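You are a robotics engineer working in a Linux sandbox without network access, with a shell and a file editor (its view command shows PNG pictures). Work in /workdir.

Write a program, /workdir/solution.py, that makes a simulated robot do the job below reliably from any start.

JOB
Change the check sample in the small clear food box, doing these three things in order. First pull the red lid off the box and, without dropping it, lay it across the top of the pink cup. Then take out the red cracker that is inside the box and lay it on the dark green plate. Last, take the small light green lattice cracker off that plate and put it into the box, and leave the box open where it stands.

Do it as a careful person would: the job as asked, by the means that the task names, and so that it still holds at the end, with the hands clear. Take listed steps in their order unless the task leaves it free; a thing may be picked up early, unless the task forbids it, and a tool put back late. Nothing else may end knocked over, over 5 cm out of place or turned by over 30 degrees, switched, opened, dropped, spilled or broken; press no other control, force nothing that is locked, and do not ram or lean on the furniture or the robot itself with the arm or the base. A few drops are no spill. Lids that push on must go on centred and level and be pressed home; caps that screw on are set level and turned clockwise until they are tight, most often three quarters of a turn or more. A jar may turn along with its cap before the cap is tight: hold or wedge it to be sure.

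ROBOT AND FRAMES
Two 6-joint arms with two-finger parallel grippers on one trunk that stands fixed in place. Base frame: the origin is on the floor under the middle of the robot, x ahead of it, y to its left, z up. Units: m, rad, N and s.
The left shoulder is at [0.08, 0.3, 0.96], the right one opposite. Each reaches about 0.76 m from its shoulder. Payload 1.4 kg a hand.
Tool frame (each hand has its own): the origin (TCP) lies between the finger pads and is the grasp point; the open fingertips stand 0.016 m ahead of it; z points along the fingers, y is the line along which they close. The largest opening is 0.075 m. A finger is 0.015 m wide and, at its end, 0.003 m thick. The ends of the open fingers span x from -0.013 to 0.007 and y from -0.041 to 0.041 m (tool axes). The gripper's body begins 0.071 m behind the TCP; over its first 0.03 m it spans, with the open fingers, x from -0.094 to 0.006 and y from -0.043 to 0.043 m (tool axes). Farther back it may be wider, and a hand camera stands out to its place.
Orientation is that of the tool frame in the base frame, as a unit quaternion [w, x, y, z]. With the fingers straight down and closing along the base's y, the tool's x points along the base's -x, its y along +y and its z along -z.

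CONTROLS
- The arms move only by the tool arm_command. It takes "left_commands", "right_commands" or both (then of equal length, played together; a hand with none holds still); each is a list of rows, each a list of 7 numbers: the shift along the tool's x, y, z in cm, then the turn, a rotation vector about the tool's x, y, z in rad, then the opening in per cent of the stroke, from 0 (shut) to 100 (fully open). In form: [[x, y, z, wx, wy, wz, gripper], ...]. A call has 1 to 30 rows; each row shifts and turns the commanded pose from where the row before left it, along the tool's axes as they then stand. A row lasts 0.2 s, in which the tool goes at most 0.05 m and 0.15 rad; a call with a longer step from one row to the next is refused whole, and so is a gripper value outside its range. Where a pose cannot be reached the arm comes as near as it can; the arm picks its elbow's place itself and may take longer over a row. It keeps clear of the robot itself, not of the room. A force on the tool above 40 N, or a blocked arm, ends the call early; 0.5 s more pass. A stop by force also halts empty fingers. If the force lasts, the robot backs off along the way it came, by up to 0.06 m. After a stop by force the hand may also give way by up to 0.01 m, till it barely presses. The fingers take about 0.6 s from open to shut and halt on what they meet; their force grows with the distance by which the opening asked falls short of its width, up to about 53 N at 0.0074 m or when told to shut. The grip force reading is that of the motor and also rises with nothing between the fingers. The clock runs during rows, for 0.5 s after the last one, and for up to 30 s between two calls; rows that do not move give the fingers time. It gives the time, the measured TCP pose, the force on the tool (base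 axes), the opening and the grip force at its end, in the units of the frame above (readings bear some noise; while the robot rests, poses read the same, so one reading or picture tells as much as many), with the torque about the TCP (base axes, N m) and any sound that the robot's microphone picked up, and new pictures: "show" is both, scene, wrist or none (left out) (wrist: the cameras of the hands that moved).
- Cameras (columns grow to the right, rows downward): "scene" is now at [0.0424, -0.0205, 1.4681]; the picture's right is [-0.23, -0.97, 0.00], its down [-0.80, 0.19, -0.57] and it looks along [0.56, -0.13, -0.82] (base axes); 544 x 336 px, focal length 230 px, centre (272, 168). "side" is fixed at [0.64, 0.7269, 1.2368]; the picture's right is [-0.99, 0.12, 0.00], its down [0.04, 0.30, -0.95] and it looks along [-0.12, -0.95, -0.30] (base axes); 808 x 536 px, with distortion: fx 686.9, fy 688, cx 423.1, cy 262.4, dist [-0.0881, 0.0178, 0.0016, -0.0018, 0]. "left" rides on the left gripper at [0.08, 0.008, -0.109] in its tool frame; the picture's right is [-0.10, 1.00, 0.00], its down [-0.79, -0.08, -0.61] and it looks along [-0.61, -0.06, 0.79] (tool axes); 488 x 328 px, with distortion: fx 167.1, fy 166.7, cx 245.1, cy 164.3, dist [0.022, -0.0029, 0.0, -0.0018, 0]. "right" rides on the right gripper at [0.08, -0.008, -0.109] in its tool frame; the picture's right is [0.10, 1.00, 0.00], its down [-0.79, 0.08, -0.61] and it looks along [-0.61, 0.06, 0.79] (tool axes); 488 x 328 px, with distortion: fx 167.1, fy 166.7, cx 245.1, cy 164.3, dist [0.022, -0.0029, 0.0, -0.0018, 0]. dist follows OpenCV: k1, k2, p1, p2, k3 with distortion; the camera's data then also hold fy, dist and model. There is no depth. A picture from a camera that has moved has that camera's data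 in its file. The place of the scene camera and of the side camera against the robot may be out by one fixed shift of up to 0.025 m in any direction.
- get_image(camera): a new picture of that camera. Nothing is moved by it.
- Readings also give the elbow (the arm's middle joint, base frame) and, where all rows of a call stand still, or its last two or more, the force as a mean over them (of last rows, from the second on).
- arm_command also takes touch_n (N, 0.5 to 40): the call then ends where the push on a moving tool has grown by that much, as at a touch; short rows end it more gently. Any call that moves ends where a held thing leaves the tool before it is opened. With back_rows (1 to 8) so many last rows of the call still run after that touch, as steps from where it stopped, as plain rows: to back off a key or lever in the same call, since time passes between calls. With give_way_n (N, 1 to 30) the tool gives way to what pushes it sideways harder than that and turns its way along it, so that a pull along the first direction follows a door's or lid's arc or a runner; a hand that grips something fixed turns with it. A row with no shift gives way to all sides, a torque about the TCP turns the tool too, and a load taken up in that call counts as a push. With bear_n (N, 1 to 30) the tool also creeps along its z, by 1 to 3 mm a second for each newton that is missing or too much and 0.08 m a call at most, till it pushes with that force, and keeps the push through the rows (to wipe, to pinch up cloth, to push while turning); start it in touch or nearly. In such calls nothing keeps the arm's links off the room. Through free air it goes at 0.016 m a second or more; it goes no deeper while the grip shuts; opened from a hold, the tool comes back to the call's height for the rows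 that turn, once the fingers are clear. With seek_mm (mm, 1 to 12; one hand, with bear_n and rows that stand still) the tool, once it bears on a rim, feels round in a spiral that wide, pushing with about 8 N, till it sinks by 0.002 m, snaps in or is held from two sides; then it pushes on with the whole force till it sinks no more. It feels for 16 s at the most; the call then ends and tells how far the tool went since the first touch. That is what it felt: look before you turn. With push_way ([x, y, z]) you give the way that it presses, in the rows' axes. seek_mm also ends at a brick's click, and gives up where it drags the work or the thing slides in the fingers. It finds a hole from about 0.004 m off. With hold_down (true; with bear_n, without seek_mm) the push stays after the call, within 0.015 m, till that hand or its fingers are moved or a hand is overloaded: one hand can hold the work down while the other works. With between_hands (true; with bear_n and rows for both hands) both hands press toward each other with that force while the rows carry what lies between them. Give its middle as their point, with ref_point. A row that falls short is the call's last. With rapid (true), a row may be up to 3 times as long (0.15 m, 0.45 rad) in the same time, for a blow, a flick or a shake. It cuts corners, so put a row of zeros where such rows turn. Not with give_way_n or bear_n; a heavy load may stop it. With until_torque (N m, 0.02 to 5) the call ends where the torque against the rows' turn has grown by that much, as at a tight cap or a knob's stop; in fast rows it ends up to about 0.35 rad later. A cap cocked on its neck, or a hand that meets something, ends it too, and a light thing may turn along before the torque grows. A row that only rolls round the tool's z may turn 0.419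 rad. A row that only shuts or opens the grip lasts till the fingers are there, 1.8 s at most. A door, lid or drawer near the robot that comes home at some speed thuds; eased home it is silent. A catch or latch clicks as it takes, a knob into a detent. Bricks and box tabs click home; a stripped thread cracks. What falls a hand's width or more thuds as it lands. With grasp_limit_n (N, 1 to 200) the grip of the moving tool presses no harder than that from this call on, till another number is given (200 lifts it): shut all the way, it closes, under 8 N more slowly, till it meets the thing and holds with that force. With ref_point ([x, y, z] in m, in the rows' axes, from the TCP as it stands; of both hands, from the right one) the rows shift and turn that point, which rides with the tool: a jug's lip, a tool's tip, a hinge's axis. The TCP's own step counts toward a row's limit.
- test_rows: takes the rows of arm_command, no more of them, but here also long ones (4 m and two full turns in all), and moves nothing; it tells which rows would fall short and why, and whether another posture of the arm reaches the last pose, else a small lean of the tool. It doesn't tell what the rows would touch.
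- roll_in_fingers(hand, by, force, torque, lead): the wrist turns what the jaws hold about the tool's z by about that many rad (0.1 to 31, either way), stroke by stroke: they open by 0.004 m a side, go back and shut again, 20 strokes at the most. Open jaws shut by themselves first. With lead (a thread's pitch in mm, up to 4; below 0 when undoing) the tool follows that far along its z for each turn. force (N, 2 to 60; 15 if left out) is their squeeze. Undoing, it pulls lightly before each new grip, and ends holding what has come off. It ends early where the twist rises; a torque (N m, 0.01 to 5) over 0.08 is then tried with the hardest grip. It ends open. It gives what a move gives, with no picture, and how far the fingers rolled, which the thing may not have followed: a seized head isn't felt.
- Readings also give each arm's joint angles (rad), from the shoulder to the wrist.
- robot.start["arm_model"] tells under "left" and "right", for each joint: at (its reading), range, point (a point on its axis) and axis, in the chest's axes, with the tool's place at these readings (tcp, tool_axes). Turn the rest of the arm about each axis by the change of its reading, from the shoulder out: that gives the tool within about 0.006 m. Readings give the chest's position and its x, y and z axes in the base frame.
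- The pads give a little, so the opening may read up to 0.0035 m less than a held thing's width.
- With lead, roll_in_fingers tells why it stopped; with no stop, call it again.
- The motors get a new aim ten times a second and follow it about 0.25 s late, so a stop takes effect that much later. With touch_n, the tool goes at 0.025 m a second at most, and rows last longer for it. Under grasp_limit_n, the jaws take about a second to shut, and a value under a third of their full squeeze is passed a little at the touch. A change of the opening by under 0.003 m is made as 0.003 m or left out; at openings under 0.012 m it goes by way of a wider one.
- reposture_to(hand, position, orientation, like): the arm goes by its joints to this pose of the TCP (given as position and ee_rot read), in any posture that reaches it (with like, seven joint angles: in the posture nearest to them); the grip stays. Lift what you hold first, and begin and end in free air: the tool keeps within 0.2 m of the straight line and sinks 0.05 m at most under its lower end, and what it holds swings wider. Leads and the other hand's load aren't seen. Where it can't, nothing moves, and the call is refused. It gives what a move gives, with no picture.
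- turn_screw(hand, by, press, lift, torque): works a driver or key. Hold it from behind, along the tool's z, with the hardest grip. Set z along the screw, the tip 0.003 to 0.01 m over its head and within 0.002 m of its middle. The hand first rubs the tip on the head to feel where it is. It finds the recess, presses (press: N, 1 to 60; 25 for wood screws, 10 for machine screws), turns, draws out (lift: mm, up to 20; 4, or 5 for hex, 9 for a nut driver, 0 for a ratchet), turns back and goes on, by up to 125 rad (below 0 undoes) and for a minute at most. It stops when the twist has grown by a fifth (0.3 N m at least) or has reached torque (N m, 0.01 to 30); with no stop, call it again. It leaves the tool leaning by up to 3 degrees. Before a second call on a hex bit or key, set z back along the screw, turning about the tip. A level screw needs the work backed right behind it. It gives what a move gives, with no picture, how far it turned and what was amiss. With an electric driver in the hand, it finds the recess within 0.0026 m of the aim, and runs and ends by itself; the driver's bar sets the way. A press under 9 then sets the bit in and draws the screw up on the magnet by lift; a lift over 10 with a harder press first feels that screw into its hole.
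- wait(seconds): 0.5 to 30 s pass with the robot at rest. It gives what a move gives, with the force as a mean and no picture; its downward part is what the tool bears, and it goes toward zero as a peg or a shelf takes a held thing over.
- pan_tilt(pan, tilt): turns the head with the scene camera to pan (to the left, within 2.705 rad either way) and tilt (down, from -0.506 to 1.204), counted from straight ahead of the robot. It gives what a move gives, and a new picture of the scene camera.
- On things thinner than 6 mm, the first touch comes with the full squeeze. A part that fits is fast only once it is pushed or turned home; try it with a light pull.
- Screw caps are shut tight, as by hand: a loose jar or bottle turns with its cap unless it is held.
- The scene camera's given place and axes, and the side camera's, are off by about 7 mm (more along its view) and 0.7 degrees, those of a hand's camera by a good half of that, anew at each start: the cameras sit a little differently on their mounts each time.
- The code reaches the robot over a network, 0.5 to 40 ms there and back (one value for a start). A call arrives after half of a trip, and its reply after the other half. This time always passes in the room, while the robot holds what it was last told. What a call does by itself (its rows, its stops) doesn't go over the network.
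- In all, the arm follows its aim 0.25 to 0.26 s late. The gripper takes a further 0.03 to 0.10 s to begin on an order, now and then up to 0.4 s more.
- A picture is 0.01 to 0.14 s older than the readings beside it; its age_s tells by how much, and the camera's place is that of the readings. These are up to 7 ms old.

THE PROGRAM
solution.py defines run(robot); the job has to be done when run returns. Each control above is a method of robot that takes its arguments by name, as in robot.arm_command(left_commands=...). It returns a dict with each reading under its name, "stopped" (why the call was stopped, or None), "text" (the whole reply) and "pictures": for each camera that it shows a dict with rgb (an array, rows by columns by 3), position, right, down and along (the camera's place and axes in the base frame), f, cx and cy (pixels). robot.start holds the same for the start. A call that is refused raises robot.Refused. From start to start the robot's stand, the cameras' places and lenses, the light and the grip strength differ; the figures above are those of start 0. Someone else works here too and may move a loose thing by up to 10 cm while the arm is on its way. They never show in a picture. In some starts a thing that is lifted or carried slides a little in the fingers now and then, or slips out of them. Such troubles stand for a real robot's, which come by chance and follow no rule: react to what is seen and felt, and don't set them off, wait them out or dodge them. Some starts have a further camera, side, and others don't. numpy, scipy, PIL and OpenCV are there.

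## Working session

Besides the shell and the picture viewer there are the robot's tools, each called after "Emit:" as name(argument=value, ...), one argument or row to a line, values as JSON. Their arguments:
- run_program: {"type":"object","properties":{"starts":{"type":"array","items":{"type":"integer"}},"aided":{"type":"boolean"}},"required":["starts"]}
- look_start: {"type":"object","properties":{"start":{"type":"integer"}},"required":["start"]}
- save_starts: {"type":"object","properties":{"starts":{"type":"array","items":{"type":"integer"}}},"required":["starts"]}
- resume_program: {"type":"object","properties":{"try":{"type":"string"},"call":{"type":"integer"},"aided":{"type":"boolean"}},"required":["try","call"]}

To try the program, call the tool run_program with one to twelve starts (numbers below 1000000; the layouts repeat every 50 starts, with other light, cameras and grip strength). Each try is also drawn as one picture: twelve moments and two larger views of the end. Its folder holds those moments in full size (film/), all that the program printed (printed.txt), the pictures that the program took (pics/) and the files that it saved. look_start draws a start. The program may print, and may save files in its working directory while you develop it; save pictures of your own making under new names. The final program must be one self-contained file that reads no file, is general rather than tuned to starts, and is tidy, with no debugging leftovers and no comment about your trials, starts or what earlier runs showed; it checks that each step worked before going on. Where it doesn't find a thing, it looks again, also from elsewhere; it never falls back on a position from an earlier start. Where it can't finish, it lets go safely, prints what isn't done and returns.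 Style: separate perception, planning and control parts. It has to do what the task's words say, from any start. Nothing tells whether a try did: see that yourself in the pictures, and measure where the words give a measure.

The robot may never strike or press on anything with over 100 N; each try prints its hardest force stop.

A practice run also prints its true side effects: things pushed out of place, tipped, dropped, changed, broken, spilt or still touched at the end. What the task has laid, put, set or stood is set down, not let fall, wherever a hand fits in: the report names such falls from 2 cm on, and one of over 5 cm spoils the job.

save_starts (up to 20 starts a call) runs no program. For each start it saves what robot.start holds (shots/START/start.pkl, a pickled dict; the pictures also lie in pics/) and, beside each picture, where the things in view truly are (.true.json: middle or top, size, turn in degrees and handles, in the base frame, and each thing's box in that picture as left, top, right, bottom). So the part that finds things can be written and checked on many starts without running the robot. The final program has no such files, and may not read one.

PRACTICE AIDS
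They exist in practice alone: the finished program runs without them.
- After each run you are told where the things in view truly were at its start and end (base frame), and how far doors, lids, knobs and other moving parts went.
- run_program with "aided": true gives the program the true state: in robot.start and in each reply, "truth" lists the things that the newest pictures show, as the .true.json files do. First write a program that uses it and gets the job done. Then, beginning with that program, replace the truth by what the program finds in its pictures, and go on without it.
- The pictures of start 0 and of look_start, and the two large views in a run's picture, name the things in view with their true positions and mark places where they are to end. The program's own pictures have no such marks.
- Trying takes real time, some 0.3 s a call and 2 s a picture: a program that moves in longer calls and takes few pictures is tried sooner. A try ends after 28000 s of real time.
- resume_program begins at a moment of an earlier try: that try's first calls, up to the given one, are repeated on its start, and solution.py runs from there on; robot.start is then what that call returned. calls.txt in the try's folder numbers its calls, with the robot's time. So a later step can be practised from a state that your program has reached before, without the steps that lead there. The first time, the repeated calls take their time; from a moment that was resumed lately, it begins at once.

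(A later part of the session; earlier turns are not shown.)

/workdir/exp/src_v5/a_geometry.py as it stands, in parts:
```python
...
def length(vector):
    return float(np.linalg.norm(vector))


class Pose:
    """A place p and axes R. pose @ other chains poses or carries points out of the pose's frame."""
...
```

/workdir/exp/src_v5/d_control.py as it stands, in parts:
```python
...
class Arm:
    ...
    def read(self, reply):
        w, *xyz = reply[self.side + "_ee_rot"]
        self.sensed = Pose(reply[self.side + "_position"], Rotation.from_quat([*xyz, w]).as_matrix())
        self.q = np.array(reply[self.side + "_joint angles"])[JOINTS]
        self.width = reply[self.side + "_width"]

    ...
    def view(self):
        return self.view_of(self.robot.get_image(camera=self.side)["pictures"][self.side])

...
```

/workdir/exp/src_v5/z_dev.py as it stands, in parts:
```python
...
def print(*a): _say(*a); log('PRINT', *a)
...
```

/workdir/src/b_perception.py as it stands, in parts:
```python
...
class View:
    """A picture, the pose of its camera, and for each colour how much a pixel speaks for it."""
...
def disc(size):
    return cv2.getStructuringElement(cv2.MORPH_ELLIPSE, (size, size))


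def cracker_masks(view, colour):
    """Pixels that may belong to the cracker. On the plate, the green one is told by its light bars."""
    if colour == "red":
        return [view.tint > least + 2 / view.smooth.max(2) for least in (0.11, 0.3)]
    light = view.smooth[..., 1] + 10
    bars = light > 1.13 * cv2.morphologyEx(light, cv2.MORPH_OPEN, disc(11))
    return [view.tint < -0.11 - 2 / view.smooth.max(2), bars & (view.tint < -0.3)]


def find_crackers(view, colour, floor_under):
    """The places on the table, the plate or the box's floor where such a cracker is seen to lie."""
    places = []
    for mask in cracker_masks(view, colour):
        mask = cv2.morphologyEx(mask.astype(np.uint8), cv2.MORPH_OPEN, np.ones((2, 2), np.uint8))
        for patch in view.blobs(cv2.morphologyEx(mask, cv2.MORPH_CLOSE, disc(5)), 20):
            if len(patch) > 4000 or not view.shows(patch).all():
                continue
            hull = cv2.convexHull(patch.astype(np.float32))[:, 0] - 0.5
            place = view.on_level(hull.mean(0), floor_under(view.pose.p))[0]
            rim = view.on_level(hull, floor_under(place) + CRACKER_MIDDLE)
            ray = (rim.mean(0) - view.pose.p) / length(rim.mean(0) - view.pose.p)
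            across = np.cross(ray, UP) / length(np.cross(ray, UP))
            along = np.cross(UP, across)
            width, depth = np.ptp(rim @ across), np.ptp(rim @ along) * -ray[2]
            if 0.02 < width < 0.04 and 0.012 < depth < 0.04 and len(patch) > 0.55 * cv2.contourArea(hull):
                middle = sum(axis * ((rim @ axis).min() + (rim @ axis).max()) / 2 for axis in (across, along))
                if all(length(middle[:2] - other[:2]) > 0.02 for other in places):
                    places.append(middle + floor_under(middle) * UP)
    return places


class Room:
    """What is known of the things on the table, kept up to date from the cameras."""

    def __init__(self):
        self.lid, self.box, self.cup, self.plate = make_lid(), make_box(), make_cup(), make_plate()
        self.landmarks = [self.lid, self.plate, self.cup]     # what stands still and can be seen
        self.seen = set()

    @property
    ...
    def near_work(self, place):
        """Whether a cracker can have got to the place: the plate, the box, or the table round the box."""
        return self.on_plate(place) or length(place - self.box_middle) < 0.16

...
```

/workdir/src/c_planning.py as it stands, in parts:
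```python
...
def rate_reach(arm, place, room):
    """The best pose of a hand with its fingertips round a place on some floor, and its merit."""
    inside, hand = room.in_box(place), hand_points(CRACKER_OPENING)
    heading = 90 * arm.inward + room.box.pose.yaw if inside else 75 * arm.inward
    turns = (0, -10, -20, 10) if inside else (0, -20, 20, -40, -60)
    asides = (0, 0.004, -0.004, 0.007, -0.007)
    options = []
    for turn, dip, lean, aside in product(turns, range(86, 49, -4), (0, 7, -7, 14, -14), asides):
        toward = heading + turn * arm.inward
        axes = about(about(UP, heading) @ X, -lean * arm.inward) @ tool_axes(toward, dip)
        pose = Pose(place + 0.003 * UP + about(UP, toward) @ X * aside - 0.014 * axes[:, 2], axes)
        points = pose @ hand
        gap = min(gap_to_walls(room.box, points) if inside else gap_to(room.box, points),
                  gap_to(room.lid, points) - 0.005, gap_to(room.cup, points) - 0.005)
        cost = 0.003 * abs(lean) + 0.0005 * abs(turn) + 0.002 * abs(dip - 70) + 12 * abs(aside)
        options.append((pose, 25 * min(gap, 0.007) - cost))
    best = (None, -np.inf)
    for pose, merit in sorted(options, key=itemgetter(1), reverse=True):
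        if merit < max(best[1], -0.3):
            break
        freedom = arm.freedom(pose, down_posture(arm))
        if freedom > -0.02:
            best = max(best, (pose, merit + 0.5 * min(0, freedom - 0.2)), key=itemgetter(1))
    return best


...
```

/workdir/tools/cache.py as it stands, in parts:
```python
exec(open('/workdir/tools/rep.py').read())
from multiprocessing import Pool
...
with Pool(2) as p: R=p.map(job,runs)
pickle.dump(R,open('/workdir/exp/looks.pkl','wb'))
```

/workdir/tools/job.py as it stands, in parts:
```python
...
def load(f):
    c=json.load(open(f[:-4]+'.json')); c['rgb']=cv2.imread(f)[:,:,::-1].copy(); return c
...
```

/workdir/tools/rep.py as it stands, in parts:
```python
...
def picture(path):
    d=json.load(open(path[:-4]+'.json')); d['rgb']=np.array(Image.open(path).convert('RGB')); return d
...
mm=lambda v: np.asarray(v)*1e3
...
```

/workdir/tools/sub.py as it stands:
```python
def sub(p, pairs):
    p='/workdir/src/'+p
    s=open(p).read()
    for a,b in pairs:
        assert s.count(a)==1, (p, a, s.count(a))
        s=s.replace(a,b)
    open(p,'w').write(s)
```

```bash
cd /workdir && grep -A1 "^\[11[0-9]\] look\|^\[121\] look" runs/061_start46/log.txt | cut -c1-170 | tail -9; python3 - <<'EOF'
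import sys; sys.path.insert(0,'tools')
from sub import sub
sub('b_perception.py', [
('''    """Pixels that may belong to the cracker. On the plate, the green one is told by its light bars."""
    if colour == "red":
        return [view.tint > least + 2 / view.smooth.max(2) for least in (0.11, 0.3)]
''','''    """Pixels that may belong to the cracker, with the gaps to bridge (the box's flange makes wide ones).

    On the plate, the green cracker is told by its light bars.
    """
    if colour == "red":
        return [(view.tint > least + 2 / view.smooth.max(2), 9) for least in (0.11, 0.3)]
'''),
("return [view.tint < -0.11 - 2 / view.smooth.max(2), bars & (view.tint < -0.3)]", "return [(view.tint < -0.11 - 2 / view.smooth.max(2), 9), (bars & (view.tint < -0.3), 5)]"),
("for mask in cracker_masks(view, colour):", "for mask, gap in cracker_masks(view, colour):"),
("cv2.MORPH_CLOSE, disc(5)), 20)", "cv2.MORPH_CLOSE, disc(gap)), 20)"),
])
EOF
cat > /tmp/t.py <<'EOF'
exec(open('/workdir/tools/rep.py').read())
from multiprocessing import Pool
R=pickle.load(open('/workdir/exp/looks.pkl','rb'))
text=open('/workdir/src/b_perception.py').read(); fc=text[text.index('def find_crackers'):text.index('class Room')]
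F={9:find_crackers}
exec(fc.replace('disc(gap)','disc(5)')); F[5]=find_crackers
def job(looks):
    out=[]
    for l in looks:
        v=View(picture(l['path'])); v.pose=Pose(*l['cam']); room=Room(); room.box.pose=Pose(*l['box']); room.plate.pose=Pose(l['plate'])
        out.append({k:[p for p in F[k](v,'green',room.floor_under) if room.near_work(p)] for k in F})
    return out
with Pool(2) as p: O=p.map(job,R)
for ll,oo in zip(R,O):
    for l,o in zip(ll,oo):
        a,b=o[5],o[9]
        if len(a)!=len(b) or (a and length(a[0]-b[0])>0.003): print(l['run'],l['n'],l['side'],'z%.0f'%(1e3*l['hand'][0][2]),[mm(p[:2]).round().tolist() for p in a],[mm(p[:2]).round().tolist() for p in b], 'box',mm(l['box'][0][:2]))
print('doubles')
for ll,oo in zip(R,O):
    for l,o in zip(ll,oo):
        if len(o[9])>1: print(l['run'],l['n'],l['side'],'z%.0f'%(1e3*l['hand'][0][2]),[(mm(p-l['plate'])[:2]).round().tolist() for p in o[9]])
EOF
OMP_NUM_THREADS=1 python3 /tmp/t.py
```

```text
[115] settle r n1 miss [0.4 0.6 2.5] [ 0.5 -0.3  0.2] q [0.63, 0.76, 1.07, 1.04, 1.3, -0.73]
[116] look r err [-15.2  -5.4   5.2] [ 4.5 -1.6  3.4] seen bl box [434.   39.2 810.3] y-8.4 plate [ 447.7 -180.6] tip [430.7   1.1 899.1] food box*[450  31 830] y-7 t0
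      spot red True [432.5  38.1 814.3] red*[450  29 812] y-97 t0
--
[118] look r err [-18.6  -5.1   8.1] [ 3.5 -2.2  2. ] seen bl box [432.9  37.  810.3] y-8.0 plate [ 447.7 -180.6] tip [424.9  14.4 885.3] food box*[450  31 830] y-7 t0
      spot red True [431.8  39.5 814.3] red*[450  29 812] y-97 t0
--
[121] look r err [-16.5   0.    7.5] [ 1.4 -1.5  3.1] seen bl box [434.8  35.7 810.3] y-7.3 plate [ 447.7 -180.6] tip [432.   36.8 835.5] food box*[450  31 830] y-7 t0
      spot red True [433.3  42.6 814.3] red*[450  29 812] y-97 t0
060_start41 217 left z890 [[306.0, -35.0]] [[304.0, -32.0]] box [413.1  62.5]
060_start42 156 right z835 [[538.0, 96.0]] [] box [455.4  35.3]
061_start43 190 right z842 [[350.0, 217.0], [453.0, -134.0]] [[453.0, -134.0]] box [435.2  85.8]
061_start44 251 right z898 [] [[365.0, 148.0]] box [444.7  48.3]
061_start45 234 left z837 [[451.0, -75.0]] [[463.0, 59.0], [451.0, -75.0]] box [431.3  66.6]
061_start46 193 right z914 [[449.0, -21.0]] [] box [434.2  37.5]
061_start48 247 left z844 [[458.0, 76.0], [550.0, -143.0]] [[456.0, 71.0], [550.0, -143.0]] box [444.9  73.6]
doubles
059_start225 165 left z905 [[-12.0, 198.0], [50.0, 75.0]]
059_start228 150 right z886 [[-15.0, 284.0], [6.0, 287.0]]
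059_start229 109 left z904 [[77.0, 58.0], [7.0, 4.0]]
059_start229 111 left z908 [[63.0, 61.0], [2.0, -3.0]]
059_start229 115 left z883 [[78.0, 59.0], [2.0, 6.0]]
059_start229 170 left z888 [[-49.0, 47.0], [65.0, 61.0], [-28.0, 150.0]]
059_start229 183 left z905 [[-16.0, 219.0], [64.0, 60.0], [-45.0, 69.0]]
059_start230 152 left z902 [[54.0, 73.0], [0.0, -4.0]]
059_start230 202 left z901 [[-10.0, 212.0], [60.0, 71.0]]
059_start231 165 left z908 [[-37.0, 75.0], [-59.0, 101.0]]
059_start234 169 left z906 [[-14.0, 197.0], [52.0, 72.0]]
059_start236 127 left z887 [[1.0, -0.0], [1.0, -35.0]]
060_start41 211 left z961 [[-99.0, 97.0], [-18.0, 76.0]]
061_start45 232 left z883 [[6.0, 171.0], [-24.0, 78.0]]
061_start45 234 left z837 [[5.0, 177.0], [-7.0, 43.0]]
061_start45 261 left z901 [[-24.0, 166.0], [42.0, 80.0]]
061_start47 253 left z876 [[-31.0, 153.0], [-37.0, 75.0]]
061_start47 265 left z873 [[-39.0, 139.0], [-39.0, 75.0]]
061_start47 272 left z934 [[-13.0, 213.0], [-42.0, 73.0]]
061_start48 147 left z905 [[3.0, -7.0], [68.0, 24.0]]
061_start48 151 left z902 [[3.0, -5.0], [66.0, 33.0]]
061_start48 155 left z884 [[-64.0, 60.0], [3.0, -8.0]]
061_start48 171 left z907 [[-64.0, 56.0], [3.0, -7.0]]
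061_start48 243 left z907 [[-1.0, 200.0], [-3.0, 52.0]]
061_start48 245 left z887 [[-1.0, 200.0], [63.0, 64.0]]
061_start48 247 left z844 [[3.0, 201.0], [96.0, -13.0]]
061_start48 266 left z986 [[-8.0, 194.0], [-31.0, 77.0]]
061_start48 267 left z986 [[-8.0, 195.0], [-32.0, 79.0]]
```

```bash
cd /workdir && python3 - <<'EOF'
import sys; sys.path.insert(0,'tools')
from sub import sub
sub('c_planning.py', [
("""    asides = (0, 0.004, -0.004, 0.007, -0.007)
""", """    leans, asides = (0, 7, -7, 14, -14), (0, 0.004, -0.004)
"""),
("product(turns, range(86, 49, -4), (0, 7, -7, 14, -14), asides)", "product(turns, range(86, 49, -4), leans, asides)"),
])
EOF
python3 tools/cover.py; for s in 44 46 47 48; do echo "=== $s"; sed -n '/== take_out_red/,$p' runs/061_start$s/log.txt | grep -B6 -A0 "PRINT Trying again: the \(fingers\|right hand\|left hand\)" | cut -c1-190; done
```

```text
0.5 0.08
 l -0.24/ -6                l -0.15/ -4                l  0.01/  3                l  0.15/  7                l  0.02/  3                l -0.10/ -1                l -0.23/ -7               
 l -0.24/ -7                l  0.02/  3                l  0.08/  4                l  0.18/ 12                l  0.13/  7                l  0.02/  3                l -0.23/ -7               
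 l -0.26/ -7                l -0.13/ -1                l -0.06/  1                l  0.02/  3                l -0.06/  1                l -0.13/ -1                l -0.25/ -6               
0.5 0.03
 l -0.33/ -8                r -0.17/ -4                r -0.08/  1                l  0.11/  7                l  0.02/  3                l -0.10/ -1                l -0.23/ -7               
 l -0.27/ -9                l -0.10/  3                l  0.07/  4                l  0.18/ 12                r  0.13/  7                l  0.02/  3                l -0.23/ -7               
 l -0.30/-10                l -0.15/ -1                l -0.06/  1                l  0.02/  3                r -0.03/  3                l -0.13/ -1                l -0.25/ -6               
0.45 0.03
 l -0.22/ -5                l -0.11/  0                l  0.01/  3                l  0.15/  7                l  0.02/  3                l -0.10/ -1                l -0.23/ -7               
 l -0.23/ -7                l  0.02/  3                r  0.13/  7                r  0.18/ 12                r  0.13/  7                l  0.02/  3                l -0.23/ -7               
 l -0.25/ -6                l -0.13/ -1                r -0.04/  3                r  0.15/  7                r  0.02/  3                r -0.10/ -1                r -0.23/ -7               
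0.41 0.08
 l -0.22/ -5                l -0.10/ -1                l  0.02/  3                l  0.15/  7                l  0.02/  3                l -0.10/ -1                l -0.23/ -7               
 l -0.23/ -7                l  0.02/  3                r  0.13/  7                r  0.18/ 12                r  0.13/  7                l  0.02/  3                l -0.23/ -7               
 l -0.25/ -6                l -0.13/ -1                l -0.06/  1                r  0.14/  7                r  0.02/  3                r -0.10/ -1                r -0.25/ -7               
0.1302785234791892
=== 44
      spot green True [ 451.6 -154.7  817. ] green*[ 460 -158  817] y81 t122
[211] settle r n1 miss [ 1.4 -0.6  0.6] [ 0.4 -0.6 -0. ] q [0.3, 0.53, 1.69, 0.69, 1.31, -1.01]
[212] look r err [-5.9  2.9  9.9] [ 1.7  2.2 -1.5] seen blp box [444.8  48.5 811. ] y-6.1 plate [ 458.7 -170. ] tip [ 451.1 -163.1  839.5] food box*[450  27 830] y-10 t0
      spot green True [ 454.4 -153.   817. ] green*[ 460 -158  817] y81 t122
[219] settle r n7 miss [ 1.9  0.6 15.6] [ 0.4 -1.3 -0. ] q [0.32, 0.56, 1.67, 0.68, 1.32, -1.0]
[220] jaws r 0.0
PRINT Trying again: the fingers have missed the green cracker.
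=== 46
      spot red True [352.1 -32.  810.3] red*[367 -30 808] y-100 t0
[138] settle r n1 miss [1.2 1.2 0.7] [ 0.3 -0.3 -0. ] q [0.69, 0.48, 1.8, 0.55, 1.37, -0.52]
[139] look r err [-13.8  -6.8  11.1] [-0.5 -0.2  3.2] seen blp box [435.6  35.  810.3] y-8.8 plate [ 446.5 -182. ] tip [351.2 -36.7 834.6] food box*[449  34 830] y-9 t0
      spot red True [351.3 -28.2 810.3] red*[367 -30 808] y-100 t0
[146] settle r n7 miss [-1.3 -2.1  2.1] [-0.4  0.1 -0.1] q [0.71, 0.54, 1.81, 0.5, 1.39, -0.51]
[147] jaws r 0.037
PRINT Trying again: the fingers have missed the red cracker.
=== 47
[221] settle r n1 miss [-0.8 -0.  -3.6] [-0.2 -0.1  0.2] q [0.26, 0.5, 1.35, 1.17, 1.23, -1.09]
[222] look r err [ 9.3 -1.5 -6.7] [-1.  -2.3 -3.7] seen blp box [457.3  90.2 791.1] y-5.3 plate [ 472.  -133.2] tip [ 460.  -176.6  918.7] food box*[438  86 830] y-7 t0
      spot green False [ 472.6 -136.4  797.1] green*[398 108 812] y-61 t180
[226] settle r n4 miss [-1.5 -1.  -3.3] [-0.3  0.4  0.1] q [0.66, 0.9, 0.71, 1.28, 1.22, -0.83]
[227] look r err [ 4.7 -0.7 -9. ] [ 2.6 -4.8 -6.4] seen bl box [454.8  88.1 791.1] y-10.5 plate [ 472.  -133.2] tip [447.   38.1 911.6] food box*[438  86 830] y-7 t0
      spot green True [414.7 113.6 795.1] green*[398 108 812] y-61 t180
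PRINT Trying again: the right hand cannot get at the place.
--
[251] look l err [17.7  0.6 -8.1] [ 0.2 -1.8 -1.6] seen blp box [455.6  84.8 791.1] y-9.4 plate [ 472.7 -130.7] tip [460.5 111.4 887.4] food box*[438  86 830] y-8 t0
[252] settle l n1 miss [0.  0.7 1. ] [ 0.1 -0.2 -0.3] q [0.41, 0.61, 1.38, 1.08, 1.22, -1.28]
[253] look l err [18.5  1.8 -9.5] [-0.1 -2.  -1.3] seen blp box [455.1  84.5 791.1] y-9.3 plate [ 472.3 -131.7] tip [460.4 110.3 863.5] food box*[438  86 830] y-8 t0
[254] settle l n1 miss [ 0.7  0.7 -0.5] [ 0.2 -0.1  0.1] q [0.46, 0.69, 1.46, 0.91, 1.23, -1.23]
   stopped = stopped in row 3 (left hand): the held thing left the tool; the commanded pose is now the measured one
   ![257] stopped in row 3 (left hand): the held thing left the tool; the commanded pose is now the measured one
PRINT Trying again: the left hand has lost what it held.
=== 48
      spot red False [421.1 -22.6 805.3] red*[442  34 869] y-89 t0
[158] settle l n3 miss [ 0.  -0.3 -1.6] [-0.2  0.  -0. ] q [0.7, 0.78, 1.31, 0.77, 1.42, -0.55]
[159] look l err [-5.8  2.3  5.3] [-2.2  1.8 -2.2] seen blp box [449.5  75.2 805.3] y-12.5 plate [ 452.7 -131.3] tip [419.6 -14.7 825.8] food box*[450  76 830] y-12 t0
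      spot red False [421.1 -22.6 805.3] red*[442  34 869] y-89 t0
[166] settle l n7 miss [0.  0.6 2.7] [-0.1 -0.1 -0. ] q [0.72, 0.81, 1.32, 0.71, 1.44, -0.54]
[167] jaws l 0.0
PRINT Trying again: the fingers have missed the red cracker.
```

```bash
cd /workdir && cp -r src exp/src_v6 && cat src/[a-e]_*.py > solution.py && python3 -m py_compile solution.py && awk 'length>110' solution.py; wc -l solution.py; python3 -m pyflakes solution.py 2>&1 | head; python3 - <<'EOF'
import ast,re
s=open('/workdir/solution.py').read(); t=ast.parse(s)
names=[]
for n in ast.walk(t):
    if isinstance(n,(ast.FunctionDef,ast.ClassDef)): names.append(n.name)
for n in t.body:
    if isinstance(n,ast.Assign):
        for m in ast.walk(n.targets[0]):
            if isinstance(m,ast.Name): names.append(m.id)
print('used once:',[n for n in names if len(re.findall(r'\b'+n+r'\b',s))<2 and not n.startswith('__')])
attrs=set(re.findall(r'self\.(\w+)',s)); print([a for a in attrs if len(re.findall(r'\.'+a+r'\b',s))<2 and a not in names])
EOF
grep -n "open(\|truth\|print(" solution.py
```

```text
1479 solution.py
python3.13: No module named pyflakes
used once: []
[]
935:            print(f"Trying again: {trouble}.")
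1472:        print("The lid lies on the cup, the red cracker on the plate, the green one in the open box.")
1474:        print(f"Giving up: {trouble}. Not done: {', '.join(undone)}.")
1479:            print(f"The hands may not be clear: {trouble}.")
```

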